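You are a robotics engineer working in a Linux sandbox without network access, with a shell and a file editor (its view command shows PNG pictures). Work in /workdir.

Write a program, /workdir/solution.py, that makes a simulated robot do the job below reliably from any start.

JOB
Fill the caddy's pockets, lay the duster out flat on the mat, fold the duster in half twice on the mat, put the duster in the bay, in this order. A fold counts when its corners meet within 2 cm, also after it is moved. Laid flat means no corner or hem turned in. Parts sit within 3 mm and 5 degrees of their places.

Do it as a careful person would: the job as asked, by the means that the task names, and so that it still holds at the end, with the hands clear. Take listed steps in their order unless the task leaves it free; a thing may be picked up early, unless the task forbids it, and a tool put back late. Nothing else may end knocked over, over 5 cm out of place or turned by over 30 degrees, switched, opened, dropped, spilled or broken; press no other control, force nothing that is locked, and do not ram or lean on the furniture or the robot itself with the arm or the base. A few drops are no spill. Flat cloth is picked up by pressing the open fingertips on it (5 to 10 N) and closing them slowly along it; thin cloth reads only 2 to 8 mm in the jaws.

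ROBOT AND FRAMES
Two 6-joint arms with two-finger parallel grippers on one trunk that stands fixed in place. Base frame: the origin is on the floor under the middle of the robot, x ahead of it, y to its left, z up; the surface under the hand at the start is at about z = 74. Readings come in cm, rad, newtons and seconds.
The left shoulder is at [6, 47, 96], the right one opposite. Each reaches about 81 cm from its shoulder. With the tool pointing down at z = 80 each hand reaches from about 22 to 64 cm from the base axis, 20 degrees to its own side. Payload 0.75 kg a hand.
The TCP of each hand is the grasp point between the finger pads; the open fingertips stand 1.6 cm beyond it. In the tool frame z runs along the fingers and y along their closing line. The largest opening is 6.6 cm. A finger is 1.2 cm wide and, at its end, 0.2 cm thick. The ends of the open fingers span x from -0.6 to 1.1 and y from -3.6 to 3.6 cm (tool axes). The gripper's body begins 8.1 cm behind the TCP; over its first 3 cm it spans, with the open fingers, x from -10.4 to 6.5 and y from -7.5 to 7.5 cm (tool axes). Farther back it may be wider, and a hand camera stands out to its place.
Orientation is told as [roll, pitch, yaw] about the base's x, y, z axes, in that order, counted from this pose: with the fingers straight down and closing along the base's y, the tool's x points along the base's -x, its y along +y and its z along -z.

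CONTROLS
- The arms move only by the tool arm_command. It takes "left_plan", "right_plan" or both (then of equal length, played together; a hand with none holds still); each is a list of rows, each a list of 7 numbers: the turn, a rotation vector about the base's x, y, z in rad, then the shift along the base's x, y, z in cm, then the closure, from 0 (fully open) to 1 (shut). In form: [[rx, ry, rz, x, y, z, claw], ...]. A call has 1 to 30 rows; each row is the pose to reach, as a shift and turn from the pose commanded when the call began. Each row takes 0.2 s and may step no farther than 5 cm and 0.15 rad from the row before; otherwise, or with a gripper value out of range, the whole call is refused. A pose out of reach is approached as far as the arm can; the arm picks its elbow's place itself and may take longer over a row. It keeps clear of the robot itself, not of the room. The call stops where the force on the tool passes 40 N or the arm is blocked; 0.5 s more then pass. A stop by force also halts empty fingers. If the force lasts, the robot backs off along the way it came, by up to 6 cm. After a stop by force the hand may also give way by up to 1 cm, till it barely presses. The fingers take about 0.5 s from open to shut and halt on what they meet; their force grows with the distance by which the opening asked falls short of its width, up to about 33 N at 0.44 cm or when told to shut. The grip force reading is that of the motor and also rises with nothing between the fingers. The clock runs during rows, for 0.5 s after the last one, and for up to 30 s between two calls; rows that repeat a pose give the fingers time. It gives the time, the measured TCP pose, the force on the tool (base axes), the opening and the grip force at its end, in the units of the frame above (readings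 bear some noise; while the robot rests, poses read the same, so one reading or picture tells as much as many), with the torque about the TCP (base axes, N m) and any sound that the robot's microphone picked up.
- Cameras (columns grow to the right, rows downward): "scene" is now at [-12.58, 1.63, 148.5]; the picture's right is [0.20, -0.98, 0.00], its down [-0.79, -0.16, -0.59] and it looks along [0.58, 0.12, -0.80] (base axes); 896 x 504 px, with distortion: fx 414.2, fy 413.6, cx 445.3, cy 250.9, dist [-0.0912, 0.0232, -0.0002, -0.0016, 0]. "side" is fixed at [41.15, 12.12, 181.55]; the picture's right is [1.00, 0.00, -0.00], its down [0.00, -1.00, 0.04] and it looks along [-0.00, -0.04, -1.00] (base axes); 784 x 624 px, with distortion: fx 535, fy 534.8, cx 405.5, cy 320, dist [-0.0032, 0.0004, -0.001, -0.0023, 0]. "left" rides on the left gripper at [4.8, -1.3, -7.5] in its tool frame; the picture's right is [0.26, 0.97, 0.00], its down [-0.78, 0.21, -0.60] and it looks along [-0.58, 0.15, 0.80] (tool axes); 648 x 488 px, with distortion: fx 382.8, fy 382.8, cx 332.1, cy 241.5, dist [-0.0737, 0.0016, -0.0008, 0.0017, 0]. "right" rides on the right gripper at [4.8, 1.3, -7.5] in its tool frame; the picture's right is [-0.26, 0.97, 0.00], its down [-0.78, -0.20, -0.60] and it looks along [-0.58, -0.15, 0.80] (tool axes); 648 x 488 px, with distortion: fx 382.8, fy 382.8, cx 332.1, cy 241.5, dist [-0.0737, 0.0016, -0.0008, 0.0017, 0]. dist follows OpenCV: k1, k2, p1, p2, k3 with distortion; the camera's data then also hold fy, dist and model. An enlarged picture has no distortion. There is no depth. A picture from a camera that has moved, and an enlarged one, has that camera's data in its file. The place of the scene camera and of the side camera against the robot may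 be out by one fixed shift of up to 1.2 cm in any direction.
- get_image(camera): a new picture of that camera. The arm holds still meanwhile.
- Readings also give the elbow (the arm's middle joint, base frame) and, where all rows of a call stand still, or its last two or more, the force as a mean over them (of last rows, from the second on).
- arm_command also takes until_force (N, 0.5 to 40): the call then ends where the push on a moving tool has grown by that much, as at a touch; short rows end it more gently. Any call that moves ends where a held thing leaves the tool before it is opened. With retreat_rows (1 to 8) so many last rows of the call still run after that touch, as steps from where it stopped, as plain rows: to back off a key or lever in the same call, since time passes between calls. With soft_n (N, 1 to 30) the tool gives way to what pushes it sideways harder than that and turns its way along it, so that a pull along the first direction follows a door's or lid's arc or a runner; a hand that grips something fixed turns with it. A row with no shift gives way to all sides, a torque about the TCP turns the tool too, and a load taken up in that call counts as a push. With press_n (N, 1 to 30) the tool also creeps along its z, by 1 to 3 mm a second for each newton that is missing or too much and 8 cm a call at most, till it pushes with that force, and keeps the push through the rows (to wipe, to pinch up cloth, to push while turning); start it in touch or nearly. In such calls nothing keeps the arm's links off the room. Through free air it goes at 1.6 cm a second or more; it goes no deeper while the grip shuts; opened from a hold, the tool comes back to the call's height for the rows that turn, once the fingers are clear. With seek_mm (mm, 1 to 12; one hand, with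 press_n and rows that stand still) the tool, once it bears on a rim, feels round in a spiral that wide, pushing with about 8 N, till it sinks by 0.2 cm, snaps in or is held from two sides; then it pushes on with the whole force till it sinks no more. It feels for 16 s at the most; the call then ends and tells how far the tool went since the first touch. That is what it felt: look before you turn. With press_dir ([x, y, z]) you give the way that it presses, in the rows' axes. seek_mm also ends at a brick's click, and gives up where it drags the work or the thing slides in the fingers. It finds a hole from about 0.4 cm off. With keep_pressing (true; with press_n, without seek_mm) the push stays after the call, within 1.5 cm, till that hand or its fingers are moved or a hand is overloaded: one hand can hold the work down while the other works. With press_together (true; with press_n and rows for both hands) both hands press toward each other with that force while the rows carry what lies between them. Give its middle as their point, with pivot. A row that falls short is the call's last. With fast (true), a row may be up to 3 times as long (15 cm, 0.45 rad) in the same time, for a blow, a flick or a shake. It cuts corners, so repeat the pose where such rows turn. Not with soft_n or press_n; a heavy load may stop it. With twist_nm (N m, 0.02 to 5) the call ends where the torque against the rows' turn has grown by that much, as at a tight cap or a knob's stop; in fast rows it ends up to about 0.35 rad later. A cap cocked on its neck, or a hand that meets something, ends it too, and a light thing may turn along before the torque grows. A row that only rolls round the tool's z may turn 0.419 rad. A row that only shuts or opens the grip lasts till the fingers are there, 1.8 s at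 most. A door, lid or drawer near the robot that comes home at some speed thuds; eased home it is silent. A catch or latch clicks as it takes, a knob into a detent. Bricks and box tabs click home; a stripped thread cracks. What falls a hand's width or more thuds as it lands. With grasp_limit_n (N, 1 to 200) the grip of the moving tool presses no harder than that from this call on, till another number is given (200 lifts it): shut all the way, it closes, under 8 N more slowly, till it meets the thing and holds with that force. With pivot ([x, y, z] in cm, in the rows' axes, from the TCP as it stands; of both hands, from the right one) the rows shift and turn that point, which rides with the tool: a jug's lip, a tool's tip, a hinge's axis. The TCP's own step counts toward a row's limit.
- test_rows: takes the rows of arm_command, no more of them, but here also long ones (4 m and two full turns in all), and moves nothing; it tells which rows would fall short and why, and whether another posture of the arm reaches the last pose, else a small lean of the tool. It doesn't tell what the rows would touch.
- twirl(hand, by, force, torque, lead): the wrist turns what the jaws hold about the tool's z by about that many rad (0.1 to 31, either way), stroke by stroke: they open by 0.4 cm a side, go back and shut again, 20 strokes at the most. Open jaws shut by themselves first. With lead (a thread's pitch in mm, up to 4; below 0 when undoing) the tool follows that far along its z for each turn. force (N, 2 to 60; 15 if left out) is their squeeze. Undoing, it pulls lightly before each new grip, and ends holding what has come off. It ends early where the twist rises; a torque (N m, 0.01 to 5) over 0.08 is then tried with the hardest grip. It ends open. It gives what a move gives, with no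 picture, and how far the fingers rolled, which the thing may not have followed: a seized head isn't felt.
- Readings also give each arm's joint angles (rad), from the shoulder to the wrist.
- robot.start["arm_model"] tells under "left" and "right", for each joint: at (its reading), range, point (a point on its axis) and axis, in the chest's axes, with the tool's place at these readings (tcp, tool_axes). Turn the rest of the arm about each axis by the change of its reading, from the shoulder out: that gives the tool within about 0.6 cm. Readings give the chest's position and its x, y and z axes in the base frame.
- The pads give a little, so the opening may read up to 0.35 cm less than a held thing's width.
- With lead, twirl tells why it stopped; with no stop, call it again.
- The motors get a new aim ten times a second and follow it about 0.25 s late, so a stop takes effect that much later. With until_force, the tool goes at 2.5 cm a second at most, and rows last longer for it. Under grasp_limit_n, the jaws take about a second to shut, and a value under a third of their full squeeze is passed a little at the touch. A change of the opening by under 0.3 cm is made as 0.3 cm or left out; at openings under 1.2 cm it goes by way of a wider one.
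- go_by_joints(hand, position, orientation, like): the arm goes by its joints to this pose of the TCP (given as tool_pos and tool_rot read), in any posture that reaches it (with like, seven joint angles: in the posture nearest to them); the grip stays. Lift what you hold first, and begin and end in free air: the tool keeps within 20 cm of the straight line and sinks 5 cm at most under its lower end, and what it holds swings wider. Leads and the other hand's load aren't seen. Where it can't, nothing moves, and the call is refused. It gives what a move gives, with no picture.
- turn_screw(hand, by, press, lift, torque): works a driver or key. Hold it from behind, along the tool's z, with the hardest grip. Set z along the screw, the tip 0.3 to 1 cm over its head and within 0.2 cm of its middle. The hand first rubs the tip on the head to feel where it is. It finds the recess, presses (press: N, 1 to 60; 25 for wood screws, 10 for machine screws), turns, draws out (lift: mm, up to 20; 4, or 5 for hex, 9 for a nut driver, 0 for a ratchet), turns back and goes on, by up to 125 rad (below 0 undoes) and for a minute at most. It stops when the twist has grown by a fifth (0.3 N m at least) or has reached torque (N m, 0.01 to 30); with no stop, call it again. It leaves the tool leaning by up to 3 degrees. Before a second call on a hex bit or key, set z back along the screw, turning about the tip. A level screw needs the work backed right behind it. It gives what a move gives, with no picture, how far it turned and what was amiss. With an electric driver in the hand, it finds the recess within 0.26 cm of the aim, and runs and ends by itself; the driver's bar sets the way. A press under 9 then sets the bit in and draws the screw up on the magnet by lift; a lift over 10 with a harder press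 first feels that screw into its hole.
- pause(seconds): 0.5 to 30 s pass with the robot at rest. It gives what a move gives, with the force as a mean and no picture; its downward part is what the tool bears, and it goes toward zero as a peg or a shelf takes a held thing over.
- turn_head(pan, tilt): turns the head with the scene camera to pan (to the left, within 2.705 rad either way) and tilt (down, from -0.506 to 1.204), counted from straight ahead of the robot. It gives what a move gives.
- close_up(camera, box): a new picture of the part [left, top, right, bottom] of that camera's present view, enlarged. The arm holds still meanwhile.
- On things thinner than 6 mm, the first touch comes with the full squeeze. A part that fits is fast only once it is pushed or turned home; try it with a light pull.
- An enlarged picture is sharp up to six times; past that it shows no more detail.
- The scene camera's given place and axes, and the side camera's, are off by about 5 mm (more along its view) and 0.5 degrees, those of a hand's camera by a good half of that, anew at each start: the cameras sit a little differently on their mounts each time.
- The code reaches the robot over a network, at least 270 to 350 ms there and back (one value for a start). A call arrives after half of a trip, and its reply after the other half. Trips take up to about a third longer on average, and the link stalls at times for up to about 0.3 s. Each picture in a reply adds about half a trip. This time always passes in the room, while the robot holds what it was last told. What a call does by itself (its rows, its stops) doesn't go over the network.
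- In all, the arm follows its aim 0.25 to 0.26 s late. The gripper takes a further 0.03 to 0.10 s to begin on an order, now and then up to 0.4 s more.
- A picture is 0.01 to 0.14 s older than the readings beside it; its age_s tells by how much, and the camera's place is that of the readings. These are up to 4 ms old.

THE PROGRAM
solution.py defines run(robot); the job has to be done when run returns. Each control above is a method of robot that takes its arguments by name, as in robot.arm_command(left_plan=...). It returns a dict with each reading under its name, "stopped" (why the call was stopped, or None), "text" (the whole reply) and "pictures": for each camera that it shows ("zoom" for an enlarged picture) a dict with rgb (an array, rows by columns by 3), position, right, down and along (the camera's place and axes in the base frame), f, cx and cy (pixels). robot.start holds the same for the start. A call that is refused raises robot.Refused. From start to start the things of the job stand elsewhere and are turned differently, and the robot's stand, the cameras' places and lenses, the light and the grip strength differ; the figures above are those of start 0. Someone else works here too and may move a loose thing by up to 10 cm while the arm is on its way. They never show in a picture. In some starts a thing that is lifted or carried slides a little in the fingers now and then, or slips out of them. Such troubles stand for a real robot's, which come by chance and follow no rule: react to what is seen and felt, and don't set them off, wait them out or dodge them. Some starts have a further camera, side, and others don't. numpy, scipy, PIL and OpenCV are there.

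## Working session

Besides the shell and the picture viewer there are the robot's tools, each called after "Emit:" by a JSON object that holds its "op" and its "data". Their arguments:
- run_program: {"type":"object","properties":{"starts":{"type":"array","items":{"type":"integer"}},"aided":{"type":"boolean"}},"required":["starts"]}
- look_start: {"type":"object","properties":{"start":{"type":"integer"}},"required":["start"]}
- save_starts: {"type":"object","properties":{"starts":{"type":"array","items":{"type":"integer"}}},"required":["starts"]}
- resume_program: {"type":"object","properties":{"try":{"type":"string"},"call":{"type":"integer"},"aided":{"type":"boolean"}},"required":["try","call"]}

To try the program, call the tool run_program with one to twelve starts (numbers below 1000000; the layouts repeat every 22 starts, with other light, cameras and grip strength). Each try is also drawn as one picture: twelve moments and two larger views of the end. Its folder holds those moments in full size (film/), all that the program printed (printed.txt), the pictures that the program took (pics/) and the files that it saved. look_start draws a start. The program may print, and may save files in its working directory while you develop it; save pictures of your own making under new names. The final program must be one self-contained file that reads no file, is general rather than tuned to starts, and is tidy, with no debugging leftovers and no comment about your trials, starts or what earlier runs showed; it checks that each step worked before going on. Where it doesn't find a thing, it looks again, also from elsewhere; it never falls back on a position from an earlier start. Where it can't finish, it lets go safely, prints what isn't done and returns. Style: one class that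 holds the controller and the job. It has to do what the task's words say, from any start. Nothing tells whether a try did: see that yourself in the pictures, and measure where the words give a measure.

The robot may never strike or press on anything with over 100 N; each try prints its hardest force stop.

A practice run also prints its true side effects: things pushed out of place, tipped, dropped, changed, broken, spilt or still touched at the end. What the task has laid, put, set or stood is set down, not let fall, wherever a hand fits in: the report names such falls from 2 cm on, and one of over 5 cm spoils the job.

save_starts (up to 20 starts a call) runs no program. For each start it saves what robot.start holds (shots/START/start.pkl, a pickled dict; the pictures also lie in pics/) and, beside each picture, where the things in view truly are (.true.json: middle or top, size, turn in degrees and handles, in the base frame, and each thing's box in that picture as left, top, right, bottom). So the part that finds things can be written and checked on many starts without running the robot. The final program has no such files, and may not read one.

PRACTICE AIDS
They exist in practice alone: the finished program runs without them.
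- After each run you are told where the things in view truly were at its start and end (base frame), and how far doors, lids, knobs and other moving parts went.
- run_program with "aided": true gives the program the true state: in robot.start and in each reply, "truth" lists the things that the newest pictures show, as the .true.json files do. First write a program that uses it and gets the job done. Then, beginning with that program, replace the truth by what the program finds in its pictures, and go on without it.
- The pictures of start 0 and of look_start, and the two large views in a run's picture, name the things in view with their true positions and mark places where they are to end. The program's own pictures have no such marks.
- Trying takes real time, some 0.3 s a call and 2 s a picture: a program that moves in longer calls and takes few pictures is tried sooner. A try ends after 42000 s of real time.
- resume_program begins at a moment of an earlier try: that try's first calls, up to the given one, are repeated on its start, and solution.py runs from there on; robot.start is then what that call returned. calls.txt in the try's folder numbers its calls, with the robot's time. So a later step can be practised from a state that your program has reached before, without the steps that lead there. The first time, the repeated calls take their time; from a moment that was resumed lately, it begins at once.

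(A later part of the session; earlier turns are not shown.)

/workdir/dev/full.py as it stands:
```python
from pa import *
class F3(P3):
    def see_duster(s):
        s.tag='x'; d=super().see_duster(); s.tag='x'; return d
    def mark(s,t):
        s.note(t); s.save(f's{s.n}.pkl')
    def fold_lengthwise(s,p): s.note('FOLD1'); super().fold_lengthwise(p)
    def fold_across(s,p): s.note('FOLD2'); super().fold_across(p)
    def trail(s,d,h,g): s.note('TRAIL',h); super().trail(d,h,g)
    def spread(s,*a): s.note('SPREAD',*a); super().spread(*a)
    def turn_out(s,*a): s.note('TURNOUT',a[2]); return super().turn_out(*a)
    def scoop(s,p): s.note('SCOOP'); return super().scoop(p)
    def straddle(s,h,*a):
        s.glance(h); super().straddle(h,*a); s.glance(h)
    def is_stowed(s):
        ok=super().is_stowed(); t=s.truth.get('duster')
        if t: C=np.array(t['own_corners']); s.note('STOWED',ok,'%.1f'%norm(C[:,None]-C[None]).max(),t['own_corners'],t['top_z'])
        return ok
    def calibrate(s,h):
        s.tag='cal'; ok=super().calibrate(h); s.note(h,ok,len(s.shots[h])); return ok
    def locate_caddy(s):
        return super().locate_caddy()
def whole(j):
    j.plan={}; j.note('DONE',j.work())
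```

```bash
cd /workdir; ls; ls dev src; wc -l src/*.py dev/x*.py; cat dev/x3.py
```

```text
cache
dev
pics
runs
shots
solution.py
src
start0
v
dev:
__pycache__
build.py
byv.py
cal.pkl
cl.py
cl2.py
cl3.py
corner.py
crep.py
dbg.py
ear.py
f_old.py
fake.py
full.py
job.py
last.py
lib.py
multi.py
pa.py
pick.py
ps.py
pv.py
rep.py
sheet.py
st2.py
states.py
t1.py
t10.py
t11.py
t12.py
t13.py
t14.py
t15.py
t16.py
t17.py
t18.py
t19.py
t2.py
t20.py
t21.py
t22.py
t23.py
t24.py
t25.py
t26.py
t27.py
t28.py
t29.py
t3.py
t30.py
t31.py
t32.py
t4.py
t5.py
t6.py
t7.py
t8.py
t9.py
tipdata.py
vis0.py
x1.py
x2.py
x3.py

src:
a_geom.py
b_cloth.py
c_parts.py
d_ctrl.py
e_caddy.py
f_duster.py
   393 src/a_geom.py
   140 src/b_cloth.py
   322 src/c_parts.py
   202 src/d_ctrl.py
   295 src/e_caddy.py
   459 src/f_duster.py
    93 dev/x1.py
   134 dev/x2.py
   107 dev/x3.py
  2145 total
from x2 import *
def fit_quad(outline):
    "four straight sides through the middles of the outline's sides"
    r=fit_rectangle(outline); box=square(r.centre,r.size/2,r.yaw); lines=[]
    for a,b in zip(box,np.roll(box,-1,0)):
        u=unit(b-a); t=(outline-a)@u/norm(b-a); d=(outline-a)@across(u); m=(abs(t-.5)<.34)&(abs(d)<4)
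        if m.sum()<8: lines.append((a,u)); continue
        k=least_squares(lambda k:k[0]+k[1]*t[m]-d[m],[0.,0.],loss='soft_l1',f_scale=.15).x
        p,q=a+k[0]*across(u),b+(k[0]+k[1])*across(u); lines.append((p,unit(q-p)))
    K=np.array([c+u*np.linalg.solve(np.stack([u,-v],1),e-c)[0] for (c,u),(e,v) in zip(lines[-1:]+lines[:-1],lines)])
    off=np.array([(outline-c)@across(u) for c,u in lines]).min(0); D=cdist(K,outline)
    S=np.roll(K,-1,0)-K
    return Bag(centre=K.mean(0),yaw=r.yaw,size=r.size,corners=K,blunt=D.min(1),sides=norm(S),stray=float(abs(off).max()),
               bow=float(abs(off[D.min(0)>6]).max()) if (D.min(0)>6).any() else 9.,skew=float(abs(np.sum(unit(S)*unit(np.roll(S,1,0)),1)).max()))
class X3(X2):
    limit=4000; flipped=0; ironed=0
    def see_duster(s):
        d=super().see_duster(); q=fit_quad(d.outline); s.note('  quad',q.sides,q.blunt,'stray %.2f bow %.2f skew %.2f'%(q.stray,q.bow,q.skew)); return d
    def flat_pinches(s,q):
        if not(abs(q.sides-CLOTH).max()<1.1 and q.blunt.max()<1.15 and q.stray<1.15 and q.skew<.15 and abs(q.yaw)<.35): return None
        a,b,c,d=q.corners; ends={L:(a+b)/2,R_:(c+d)/2}; line=heading(ends[L]-ends[R_])
        poses={h:s.stance(h,at_height(ends[h]-2.2*SIDE[h]*toward(line),.3),line-np.pi*(h==L),.3) for h in SIDE}
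        return poses if all(poses.values()) else None
    def ear(s,q):
        if s.laid is None or q.sides.min()<22 or q.skew>.3: return None
        away=cdist(q.corners,np.linspace(*s.laid,20)).min(1)>15; k=int((q.blunt*away).argmax())
        return k if away[k] and 1.15<q.blunt[k]<4.2 and q.bow<1.6 else None
    def iron(s,q,k):
        K=q.corners; inward=unit(unit(K[k-1]-K[k])+unit(K[(k+1)%4]-K[k])); b=q.blunt[k]; C=s.corners(); c=C[norm(C[:,:2]-K[k]).argmin()]
        kind=s.irons[s.handled['iron']%len(s.irons)]; s.handled['iron']+=1; roll,low={'a':(.45,.6),'b':(.65,.5),'c':(.3,.7)}[kind]
        s.note('IRON',kind,'b %.1f'%b,'true s %.1f side %.1f z %.1f'%((c[:2]-K[k])@inward,(c[:2]-K[k])@across(inward),c[2]-74))
        path=[(2*b+1.8,low),(b+.5,low+.1),(b-.5*b,.6*b),(.3*b,0.),(.3*b-.8,0.),(.3*b-.8,4.)]
        for lean in (0,.2,.4,.6):
            for h,side in product(SIDE,(1,-1)):
                yaw=heading(side*across(inward)); axes=turn(np.r_[roll*across(inward),0])@tool_axes(yaw,lean)
                if axes[:2,2]@inward>0: raise ValueError
                y=axes[:,1]*np.sign(axes[:2,1]@inward)
                P=[tip_pose(at_height(K[k]+t*inward,z)-2.5*y,axes) for t,z in path]
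                if abs(wrap(yaw-heading(K[k]-s.arms[h].shoulder[:2])))<1.9 and all(reaches(s.arms[h],*p) for p in P) and s.is_clear(*P[0],5.) and s.is_clear(P[3][0]+.3*UP,axes,5.):
                    s.come_down({h:P[0]},5.); s.glance(h); lack=s.goal(h)[0]-P[0][0]
                    for i,p in enumerate(P[1:]):
                        s.travel({h:[(p[0]+lack-(.4 if i in(2,3) else 0)*UP,)]},speed=4); s.note('   ',h,s.pose(h)[0]-p[0])
                        if i<3: s.glance(h)
                    s.park(h); return True
        s.note('no iron pose')
    def step(s,duster,q):
        k=s.ear(q); C=s.corners()
        if k is not None:
            z=C[norm(C[:,:2]-q.corners[k]).argmin(),2]-74
            if (z>.55 or s.flipped) and s.ironed<2:
                s.ironed+=1; s.iron(q,k); return
        s.flip=k is not None and not s.ironed; s.ironed=0; s.flipped=s.flip
        if s.flip: s.note('FLIP')
        s.open_further(duster,None,s.stuck)
    def spread(s,way,on_mat):
        if s.flip: way=-way
        super().spread(way,on_mat)
    def hang_and_lay(s,hand,yaw,tilt,land):
        end=np.array([s.tip(hand)[0]+1,s.mat.centre[1]-(9 if hand==R_ else 5)]); tilt*=hand==R_ or .5; dx=.3*(land=='x')
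        pts=((21,12.5,.3),(8,9,.7),(1.5,3.5,1),(0,1.2,1))
        s.carry({hand:[(s.tip(hand),11.,yaw),(end+[-24*dx,24],16.5,0.)]},speed=10,rest=3); s.scene(box(s.tip(hand),14,6.)); s.err2('hang2')
        s.lay_down({hand:[(end+[-b*dx,b],h,0.,0.,tilt*k) for b,h,k in pts[:2]]},10); s.scene(box(s.tip(hand),14,4.))
        s.lay_down({hand:[(end+[-b*dx,b],h,0.,0.,tilt*k) for b,h,k in pts[2:]]},10); s.note('  down',s.tip(hand),s.pose(hand)[1][:,2])
        s.release([hand],np.array([0,-1.]),'h'); s.laid=[end+[side*CLOTH/4,0] for side in(1,-1)]
    def fold_across(s,shape):
        walk,lift,tilt,land=s.f2[s.handled['f2']%len(s.f2)]; s.handled['f2']+=1; s.note('FOLD2',walk,lift,tilt,land)
        hand=L if shape.centre[1]>3 else R_; out=toward(shape.yaw); edge=shape.centre-shape.size[0]/2*out
        crease=s.stance(hand,at_height(edge+.9*out,.3),shape.yaw,gap=6.5)
        if not(crease and s.pinch({hand:crease},6.5,shape.centre)): s.park(hand); return
        s.travel({hand:[(crease[0]+4*UP,),(crease[0]+.6*UP,)]},speed=7)
        for i,t in enumerate(walk):
            pose=s.stance(hand,at_height(edge+t*out,.55),shape.yaw)
            s.travel({hand:[(None,None,5.),(s.goal(hand)[0]+.5*UP,),(pose[0]+.6*UP,pose[1])]},speed=7,rest=1); s.correct({hand:pose}); s.glance(hand)
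            s.gather([hand]); s.note('  step',t,'o',s.opening(hand),s.tip(hand))
            if i<len(walk)-1 and lift: s.travel({hand:[(pose[0]+lift*UP,),(pose[0]+.3*UP,)]},speed=7)
        s.take_up([hand]); s.glance(hand)
        if not s.holds_cloth(hand): s.park(hand); return
        s.hang_and_lay(hand,shape.yaw,tilt,land)
    def redo(s,shape,k):
        t,tilt,land=s.redos[k%len(s.redos)]; s.note('REDO',t,tilt,land)
        hand=L if shape.centre[1]>9 else R_; inward=across(toward(shape.yaw))
        pose=s.stance(hand,at_height(shape.centre-(shape.size[1]/2-1.45)*inward+t*toward(shape.yaw),.25),shape.yaw,roll=.11)
        if not pose: return s.note('no pose')
        s.come_down({hand:pose},4.5); s.correct({hand:pose},.5); s.gather([hand],np.r_[2.25*inward,0]); s.take_up([hand])
        s.hang_and_lay(hand,shape.yaw,tilt,land)
    def spread_of(s): C=s.corners(); return norm(C[:,None]-C[None]).max()
    def cycle(s):
        while not s.late():
            duster=s.see_duster(); q=fit_quad(duster.outline); poses=s.flat_pinches(q)
            if not poses:
                s.largest,s.stuck=(duster.area,0) if duster.area>s.largest+20 else (s.largest,s.stuck+1)
                s.step(duster,q); continue
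            s.largest=s.stuck=s.flipped=s.ironed=0
            s.fold_lengthwise(poses); shape=s.see_shape(); E=s.err1('fold1')
            if max(map(norm,E))>2.8: continue
            s.fold_across(shape); shape=s.see_shape(); s.err2('fold2')
            for k in range(2):
                if s.spread_of()<7 and shape.size.max()<19 and not s.late():
                    s.redo(shape,k); shape=s.see_shape(); s.err2('redo')
        s.see_duster()
A,B,C_=((4.5,8,11.5),0,0,'x'),((5.5,11),3,0,'x'),((4.5,8,11.5),2.5,0,'y')
T=lambda v:(v[0],v[1],.7,v[3])
V={7:[A,B],9:[T(A),B],10:[T(B),C_],11:[T(C_),A],13:[A,T(B)],14:[T(B),A],16:[C_,T(A)],19:[B,T(C_)],6:[B,C_],8:[C_,A],12:[A,C_],15:[B,A]}
def main(j):
    n=start_no(); j.lands='KJ'; j.f1=['vh']; j.f2=V[n]; j.plan={}; j.largest=j.stuck=0; j.irons=['abc','bca','cab'][n%3]
    j.redos=[[(4.,.7,'x'),(4.,0,'x')],[(4.,0,'y'),(2.,.7,'y')]][n%2]
    setup(j); j.cycle()
```

```bash
cd /workdir; cat dev/x1.py; cat dev/x2.py
```

```text
from full import *
import job
LAND={'A':(2,4.5,4.5),'B':(2,0,9),'C':(1,6.7,0),'D':(3.5,2.25,8),'E':(0,2.25,5)}
class X(F3):
    limit=3300
    def blocks(s,besides=None): return []
    def work_centre(s,on_mat=True): return super().work_centre(True)
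    def late(s): return time.time()-s.t0>s.limit
    def corners(s): return s.to_table(s.truth['duster']['own_corners'])
    def err(s,tag):
        C=s.corners(); t=s.truth['duster']; s.note('ERR',tag,'max %.1f'%norm(C[:,None]-C[None]).max(),'top %.1f'%(t['top_z']-74),*[c for c in C-np.r_[C.mean(0)[:2],74]])
    def reaching(s,hand,spot,height,yaw,lean=0.,roll=0.):
        spot=at_height(spot,height); out=unit((spot-s.arms[hand].shoulder)[:2]); twist=wrap(heading(out)-yaw)
        more=np.arange(lean,.8,.08) if abs(twist)<1.1 and not roll else []
        opts=[(0.,0.,l) for l in more]+[(t,sh,more[-1] if len(more) else lean) for t,sh in sorted(product(np.arange(0,.1 if roll else 1.2,.04),(0,.1,.25)),key=lambda c:c[0]+3*c[1])]
        for short in np.arange(0,30,1.5):
            for tilt,share,l in opts:
                axes=turn(tilt*np.r_[-across(out),0])@turn(np.r_[roll*toward(yaw),0])@tool_axes(yaw+share*twist,l)
                pose=tip_pose(spot-np.r_[short*out,0],axes)
                if reaches(s.arms[hand],*pose) and s.is_clear(*pose,0.): return pose
            if roll: return s.reaching(hand,spot,height,yaw,lean,np.sign(roll)*max(abs(roll)-.1,0))
        return s.goal(hand)
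    def spread(s,way,on_mat):
        v=s.lands[s.handled['spread']%len(s.lands)]; s.handled['spread']+=1; o,f,d=LAND[v]; s.note('SPREAD',way,on_mat,v)
        centre,width,way=s.work_centre(),s.hand_span()+.8,np.array([way,0])
        s.hang_between(centre-8*way,width,30.); width=s.pull_taut(centre-8*way,width,30.)
        hem=centre+CLOTH/2*way; end=hem-(.3+f+d)*way
        s.carry(s.apart([(hem-33*way,width,27.)]),rest=3)
        s.lay_down(s.apart([(p,width,h) for p,h in((hem-20*way,14),(end+(o-1.5)*way,5.5),(end+o*way,4.2),(end,1.))]))
        s.note('  down',*[f"{h[0]} {s.tip(h)} o={s.opening(h)}" for h in SIDE])
        s.correct({h:(s.pose(h)[0]+(TABLE+.15-s.tip(h)[2])*UP,s.pose(h)[1]) for h in SIDE},.3)
        s.travel({h:[(s.goal(h)[0]+np.r_[(f-2.25)*way,0],None,4.5)] for h in SIDE},rows=4,rest=1)
        if d: s.travel({h:[(s.goal(h)[0]+np.r_[d*way+[0,.5*SIDE[h]],0],)] for h in SIDE},speed=8,rest=1,press_n=3,press_dir=[0,0,-1])
        s.park(*SIDE); s.laid=[hem-4.8*way+[0,side*width/2] for side in(1,-1)]
    def fold_lengthwise(s,poses):
        roll,over,sweep=s.f1; s.note('FOLD1',s.f1); C0=s.corners()
        if not s.pinch(poses): s.smooth_out(SIDE,[0,0]); return
        width=s.hand_span()+.8+s.wide
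        end=np.array([np.clip(42,*(s.mat.centre[0]+np.array([-8,8])))-5.,s.work_centre()[1]])
        s.hang_between(end+[16,0],width,15.5,speed=10,rest=3)
        P=s.apart([(end+[b,0],width,h) for b,h in((12,12),(1.5-over,4.5),(-over,3.2),(0,1.))])
        s.lay_down({h:[(*p[:3],.12 if roll else p[3],SIDE[h]*roll*k) for p,k in zip(P[h],(.3,1,1,1))] for h in SIDE},10)
        s.note('  down',*[f"{h[0]} {s.tip(h)} z={s.pose(h)[1][:,2]}" for h in SIDE])
        s.let_go(SIDE,np.array([-sweep,0])); s.laid=[end+[0,side*width/2] for side in(1,-1)]
        o=np.argsort(-C0[:,0]); s.far=sorted(o[:2],key=lambda k:-C0[k,1]); s.near=sorted(o[2:],key=lambda k:-C0[k,1])
    def err1(s,tag):
        C=s.corners(); E=[C[b]-C[a] for a,b in zip(s.far,s.near)]; s.note('ERR',tag,*E,'top %.1f'%(s.truth['duster']['top_z']-74)); return E
    def nudge(s,shape):
        C=s.corners(); poses={}; drags={}
        for h,a,b in zip(SIDE,s.far,s.near):
            drags[h]=(C[a]-C[b])*[1,1,0]; spot=C[b][:2]+[-6.,-2.2*SIDE[h]]
            poses[h]=s.stance(h,at_height(spot,.5),-SIDE[h]*np.pi/2,.3,0.)
        if not all(poses.values()): s.note('no nudge'); return
        s.come_down(poses,1.)
        s.travel({h:[(),(),(),(s.goal(h)[0]+drags[h]+.4*unit(drags[h]),)] for h in SIDE},speed=3,rest=2,press_n=2,press_dir=[0,0,-1]); s.park(*SIDE)
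    def fold_across(s,shape):
        deep,lift,roll=s.f2; s.note('FOLD2',s.f2)
        hand=L if shape.centre[1]>5 else R_; out=toward(shape.yaw); middle=shape.centre+0.0*across(out)
        crease=s.stance(hand,at_height(middle-(shape.size[0]/2-deep)*out,.3),shape.yaw,gap=6.5)
        if not(crease and s.pinch({hand:crease},6.5,shape.centre)): s.park(hand); return
        s.travel({hand:[(crease[0]+lift*UP,),(crease[0]+.6*UP,),(None,None,2.),(crease[0]+8*UP,)]},speed=7); s.glance(hand); s.park(hand)
        r=s.see_shape(); C=s.corners(); s.note('ERR ridge',*[C[b]-C[a] for a,b in zip(s.far,s.near)],'lower %.1f upper %.1f'%(norm(C[s.far[0]]-C[s.far[1]]),norm(C[s.near[0]]-C[s.near[1]])),'top %.1f'%(s.truth['duster']['top_z']-74))
        h=max(.45,s.truth['duster']['top_z']-74-3.2); s.straddle(hand,s.stance(hand,at_height(middle,min(h,1.2)),shape.yaw),4.5)
        if not s.holds_cloth(hand): s.park(hand); return
        end=np.array([middle[0],s.work_centre()[1]-2]); roll=roll*(hand==R_)
        s.carry({hand:[(middle,11.,shape.yaw),(end+[0,15],15.5,0.)]},speed=10,rest=3); s.scene(box(s.tip(hand),16,6.))
        s.lay_down({hand:[(end+[0,b],h,0.,0.,roll*k) for b,h,k in((11,12,.5),(1.5,5,1),(0,3.5,1),(0,1.2,1))]},10)
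        s.note('  down',s.tip(hand),s.pose(hand)[1][:,2]); s.let_go([hand],np.array([0,-3.5]))
        s.laid=[end+[side*CLOTH/4,0] for side in(1,-1)]
    def fake_bay(s,shape):
        start=s.tip(R_)[:2]; end=np.array([start[0]+2,s.mat.centre[1]-15])
        s.carry({R_:[(start+[.5,-3],4.,shape.yaw),(end+[0,8],7.,0.)]},speed=10)
        s.lay_down({R_:[(end+[0,3.5],5.,0.),(end,2.,0.)]},8); s.let_go([R_],np.array([0,-1.]))
    def cycle(s):
        while not s.late():
            duster=s.see_duster(); shape=fit_rectangle(duster.outline); poses=s.first_fold_pinches(shape)
            if not poses:
                s.largest,s.stuck=(duster.area,0) if duster.area>s.largest+20 else (s.largest,s.stuck+1)
                s.open_further(duster,shape,s.stuck); continue
            s.largest=s.stuck=0
            s.fold_lengthwise(poses); shape=s.see_shape(); E=s.err1('fold1')
            if s.do_nudge and max(map(norm,E))<4: s.nudge(shape); shape=s.see_shape(); E=s.err1('nudged')
            if max(map(norm,E))>3: continue
            s.fold_across(shape); shape=s.see_shape(); s.err('fold2')
            if is_packet(shape) and s.scoop(shape):
                s.fake_bay(shape); shape=s.see_shape(); s.err('moved')
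        s.see_duster()
V={7:('AB',(0,0,3.5),(.5,4,0),0,0), 9:('BC',(.52,0,3.5),(.5,4,.7),0,0), 10:('CD',(.52,1.5,3.5),(0.,4,.7),0,0), 11:('DE',(.52,0,3.5),(1.,7,0),1,0),
   13:('EA',(0,1.5,3.5),(.5,7,.7),0,1), 14:('AC',(.52,0,3.5),(0.,7,0),0,1), 16:('BD',(.52,1.5,3.5),(.5,4,0),1,1), 19:('CE',(0,0,3.5),(1.,4,.7),1,1),
   6:('DA',(.52,0,3.5),(0.,4,0),0,0), 8:('EB',(.52,1.5,3.5),(.5,7,0),0,1), 12:('CA',(0,1.5,3.5),(1.,4,0),1,0), 15:('AD',(.3,0,3.5),(.5,4,0),0,1)}
def main(j):
    j.lands,j.f1,j.f2,j.do_nudge,j.wide=V[start_no()]; j.plan={}; j.largest=j.stuck=0
    setup(j); j.cycle()
from x1 import *
def hem_between(duster,a,b):
    "exact corners (a,b) and inward normal if the outline runs straight from a to b and squares off at both ends"
    O=duster.outline; n=len(O)
    for p,q,flip in((a,b,1),(b,a,-1)):
        if not 27.5<norm(p.spot-q.spot)<30.6 or bulge(O,p.index,q.index)>1.2: continue
        ends=[]
        for t,d in((p,1),(q,-1)):
            lines=[]
            for run in(O[(t.index+d*np.arange(4,26))%n],O[(t.index-d*np.arange(4,18))%n]):
                c=run.mean(0); u=np.linalg.svd(run-c)[2][0]; lines.append((c,u*np.sign(u@(c-t.spot))))
            (c,u),(e,v)=lines
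            if abs(u@v)>.45: break
            k=c+u*np.linalg.solve(np.stack([u,-v],1),e-c)[0]
            if norm(k-t.spot)>.9: break
            ends.append(Bag(corner=k,along=u,inward=d*across(u)))
        else: return ends[::flip]
    return None
class X2(X):
    limit=4300; flat_hands=False
    def apart(s,lines):
        P=super().apart(lines)
        if s.flat_hands: P={h:[(p,z,y+SIDE[h]*np.pi/2,0.) for p,z,y,l in P[h]] for h in P}
        return P
    def best_pair(s,duster,tips,whim):
        b=super().best_pair(duster,tips,whim); s.hem=None
        if b:
            T=[min(tips,key=lambda t:norm(t.spot-(b.grips[h].pose[0]+tip_offset(b.grips[h].pose[1]))[:2])) for h in SIDE]
            s.hem=hem_between(duster,*T) if min(t.odds for t in T)>.3 else None
        return b
    def open_further(s,duster,shape,stuck):
        tips=outline_tips(duster,s.laid); s.hem=None
        plan=None if s.laid is None or (stuck%4==3 and duster.area<.7*CLOTH**2) else s.best_pair(duster,tips,.1*min(stuck,3))
        if not plan:
            return s.trail(duster,*s.best_single(duster,tips))
        s.v='0'
        if s.hem:
            s.v=s.lands[s.handled['fin']%len(s.lands)]; s.handled['fin']+=1
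            C=s.corners(); s.note('  hem',*['%.1f'%norm(C[:,:2]-e.corner).min() for e in s.hem])
        if s.v in 'HJK':
            depth={'H':.8,'J':1.2,'K':.8}[s.v]; poses={}
            for h,e in zip(SIDE,s.hem):
                poses[h]=s.stance(h,at_height(e.corner+2.7*e.along+depth*e.inward,.3),heading(SIDE[h]*across(e.along)),0.,4.2)
            if all(poses.values()):
                s.slides={h:np.r_[2.*e.along,0] for h,e in zip(SIDE,s.hem)}
                s.come_down(poses,4.2); s.gather2(poses,press_n=4,press_dir=[0,0,-1]); s.take_up(poses); s.glance(L); s.glance(R_)
                if all(map(s.holds_cloth,SIDE)): s.flat_hands=True; s.spread(plan.way,True); s.flat_hands=False
                else: s.note('MISSED'); s.smooth_out(SIDE,[0,0])
                return
            s.v='G'
        if not s.pinch({h:g.pose for h,g in plan.grips.items()},inward=duster.centre): return s.smooth_out(SIDE,[0,0])
        s.spread(plan.way,bool(s.hem))
    def gather2(s,hands,**o):
        paths={}
        for h in hands:
            place,gap=s.goal(h)[0],s.gap[h]; steps=[gap]*4+list(np.arange(gap-.65,1.6,-.65))+[1.3,.55,0.]
            paths[h]=[(place+s.slides[h]*(1-g/gap),None,g) for g in steps]
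        s.travel(paths,**o)
    def spread(s,way,on_mat):
        v=s.v; s.note('SPREAD',way,on_mat,v)
        centre,width,way=s.work_centre(),s.hand_span()+.8,np.array([way,0])
        s.hang_between(centre-8*way,width,30.); width=s.pull_taut(centre-8*way,width,30.)
        if v!='0': s.scene(box(centre-6*way,22,16.))
        end=centre+(CLOTH/2-(1.2 if v in 'HJK' else 4.8))*way
        s.carry(s.apart([(end-31*way,width,28.)]),rest=3)
        pts={'G':((16,14),(2.5,3.4),(-.8,1.6)),'K':((17,15),(5,5),(0,1.))}.get(v,((16,14),(4,3.2),(0,1.)))
        s.lay_down(s.apart([(end-b*way,width,h) for b,h in pts]))
        if v!='0': s.glance(L); s.scene(box(end,19))
        if v=='G':
            s.lay_down(s.apart([(end-.6*way,width,.5)]),5); s.glance(L); s.smooth_out(SIDE,3.6*way)
        elif v=='0': s.smooth_out(SIDE,2.6*way)
        else:
            s.correct({h:(s.pose(h)[0]+(TABLE+.15-s.tip(h)[2])*UP,s.pose(h)[1]) for h in SIDE},.3)
            s.travel({h:[(s.goal(h)[0]+np.r_[(.8 if v=='K' else 0)*way+[0,2.*SIDE[h]],0],None,4.5)] for h in SIDE},rows=4,rest=1)
            if v=='J': s.travel({h:[(s.goal(h)[0]+np.r_[1.5*way+[0,.5*SIDE[h]],0],)] for h in SIDE},speed=6,rest=1)
            s.park(*SIDE)
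        s.laid=[end+[0,side*width/2] for side in(1,-1)]
    def release(s,hands,way,kind):
        rise,sweep={'n':(0,0),'h':(1.3,3.5),'l':(0,3.),'s':(.5,1.5)}[kind]; P={}
        for h in hands:
            p=s.goal(h)[0]; P[h]=[(None,None,2.),(p+rise*UP,),(p+np.r_[sweep*way,rise+.5],None,3.),(p+np.r_[1.2*sweep*way,7],)]
        s.travel(P,speed=8); s.park(*hands)
    def fold_lengthwise(s,poses):
        land,rel=s.f1[s.handled['f1']%len(s.f1)]; s.handled['f1']+=1; s.note('FOLD1',land,rel); C0=s.corners()
        o=np.argsort(-C0[:,0]); s.far=sorted(o[:2],key=lambda k:-C0[k,1]); s.near=sorted(o[2:],key=lambda k:-C0[k,1])
        s.note('  aim',*[(p+tip_offset(R))[:2]-(C0[a,:2]+C0[b,:2])/2 for (p,R),a,b in zip(poses.values(),s.far,s.near)])
        if not s.pinch(poses): s.smooth_out(SIDE,[0,0]); return
        width=s.hand_span()+.8
        end=np.array([np.clip(42,*(s.mat.centre[0]+np.array([-8,8])))-6.,s.work_centre()[1]])
        s.hang_between(end+[19,0],width,15.5,speed=10,rest=3); s.scene(box(end+[17,0],19,6.)); s.err1('hang1')
        pts={'d':((14,11.5),(9,9.5),(2,3),(0,1)),'v':((14,11.5),(8,9.5),(1.5,4.5),(0,3.2),(0,1.))}[land]
        s.lay_down(s.apart([(end+[b,0],width,h) for b,h in pts]),10)
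        s.glance(L); s.scene(box(end+[7,0],19)); s.err1('held1')
        s.release(SIDE,np.array([-1.,0]),rel); s.laid=[end+[0,side*width/2] for side in(1,-1)]
    def err2(s,tag):
        C=s.corners(); s.note('ERR',tag,'max %.1f'%norm(C[:,None]-C[None]).max(),'top %.1f'%(s.truth['duster']['top_z']-74),'| top',C[s.far[0]]-C[s.far[1]],'| in-top',C[s.near[0]]-C[s.far[1]],'| in-bot',C[s.near[1]]-C[s.far[1]])
    def fold_across(s,shape):
        land,rel=s.f2[s.handled['f2']%len(s.f2)]; s.handled['f2']+=1; s.note('FOLD2',land,rel)
        hand=L if shape.centre[1]>3 else R_; out=toward(shape.yaw); middle=shape.centre+0.0*across(out)
        crease=s.stance(hand,at_height(middle-(shape.size[0]/2-.9)*out,.3),shape.yaw,gap=6.5)
        if not(crease and s.pinch({hand:crease},6.5,shape.centre)): s.park(hand); return
        s.travel({hand:[(crease[0]+4*UP,),(crease[0]+.6*UP,),(None,None,2.),(crease[0]+8*UP,)]},speed=7); s.glance(hand); s.park(hand)
        r=s.see_shape(); s.err1('ridge')
        s.straddle(hand,s.stance(hand,at_height(middle,.6),shape.yaw),4.5)
        if not s.holds_cloth(hand): s.park(hand); return
        end=np.array([middle[0],s.mat.centre[1]-(11 if hand==R_ else 9)])
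        pts={'a':((21,11.5),(9,10),(2,3.2),(0,1.2)),'b':((20,12.5),(7,8),(1.5,3.2),(0,1.2)),'c':((21,11.5),(8,10),(1,4.5),(0,3.2),(0,1.2))}[land]
        s.carry({hand:[(middle,11.,shape.yaw),(end+[0,24],15.5,0.)]},speed=10,rest=3); s.scene(box(s.tip(hand),14,6.)); s.err2('hang2')
        s.lay_down({hand:[(end+[0,b],h,0.) for b,h in pts[:2]]},10); s.scene(box(s.tip(hand),14,4.)); s.err2('swept')
        s.lay_down({hand:[(end+[0,b],h,0.) for b,h in pts[2:]]},10); s.scene(box(end+[0,6],14)); s.err2('held2')
        s.release([hand],np.array([0,-1.]),rel); s.laid=[end+[side*CLOTH/4,0] for side in(1,-1)]
    def look_corner(s):
        c=s.corners().mean(0)[:2]
        for h in (L,R_):
            try: pose=s.viewpoint(h,c)
            except Exception: pose=None
            if pose: s.move(h,*pose,FULL_GAP,speed=22,rest=3); s.tag='corner'; s.glance(h); s.park(h); return
    def cycle(s):
        while not s.late():
            duster=s.see_duster(); shape=fit_rectangle(duster.outline); poses=s.first_fold_pinches(shape)
            if not poses:
                s.largest,s.stuck=(duster.area,0) if duster.area>s.largest+20 else (s.largest,s.stuck+1)
                s.open_further(duster,shape,s.stuck); continue
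            s.largest=s.stuck=0
            s.fold_lengthwise(poses); shape=s.see_shape(); E=s.err1('fold1')
            if max(map(norm,E))>4: continue
            s.fold_across(shape); shape=s.see_shape(); s.err2('fold2'); s.look_corner()
        s.see_duster()
V={7:('HJ',['dn','vl'],['al','bh']), 9:('JK',['dh','vh'],['bl','ch']), 10:('KH',['vl','dh'],['cl','ah']), 11:('HG',['vh','dn'],['ah','bl']),
   13:('JG',['dn','vs'],['bh','cl']), 14:('KG',['dh','vl'],['ch','al']), 16:('GH',['vl','dh'],['al','bh']), 19:('HK',['vh','ds'],['bl','ch']),
   6:('JH',['ds','vh'],['cl','ah']), 8:('KJ',['dh','vl'],['ah','bl']), 12:('GJ',['vs','dn'],['bh','cl']), 15:('HJK',['vl','dh'],['ch','al'])}
def main(j):
    j.lands,j.f1,j.f2=V[start_no()]; j.plan={}; j.largest=j.stuck=0
    setup(j); j.cycle()
```

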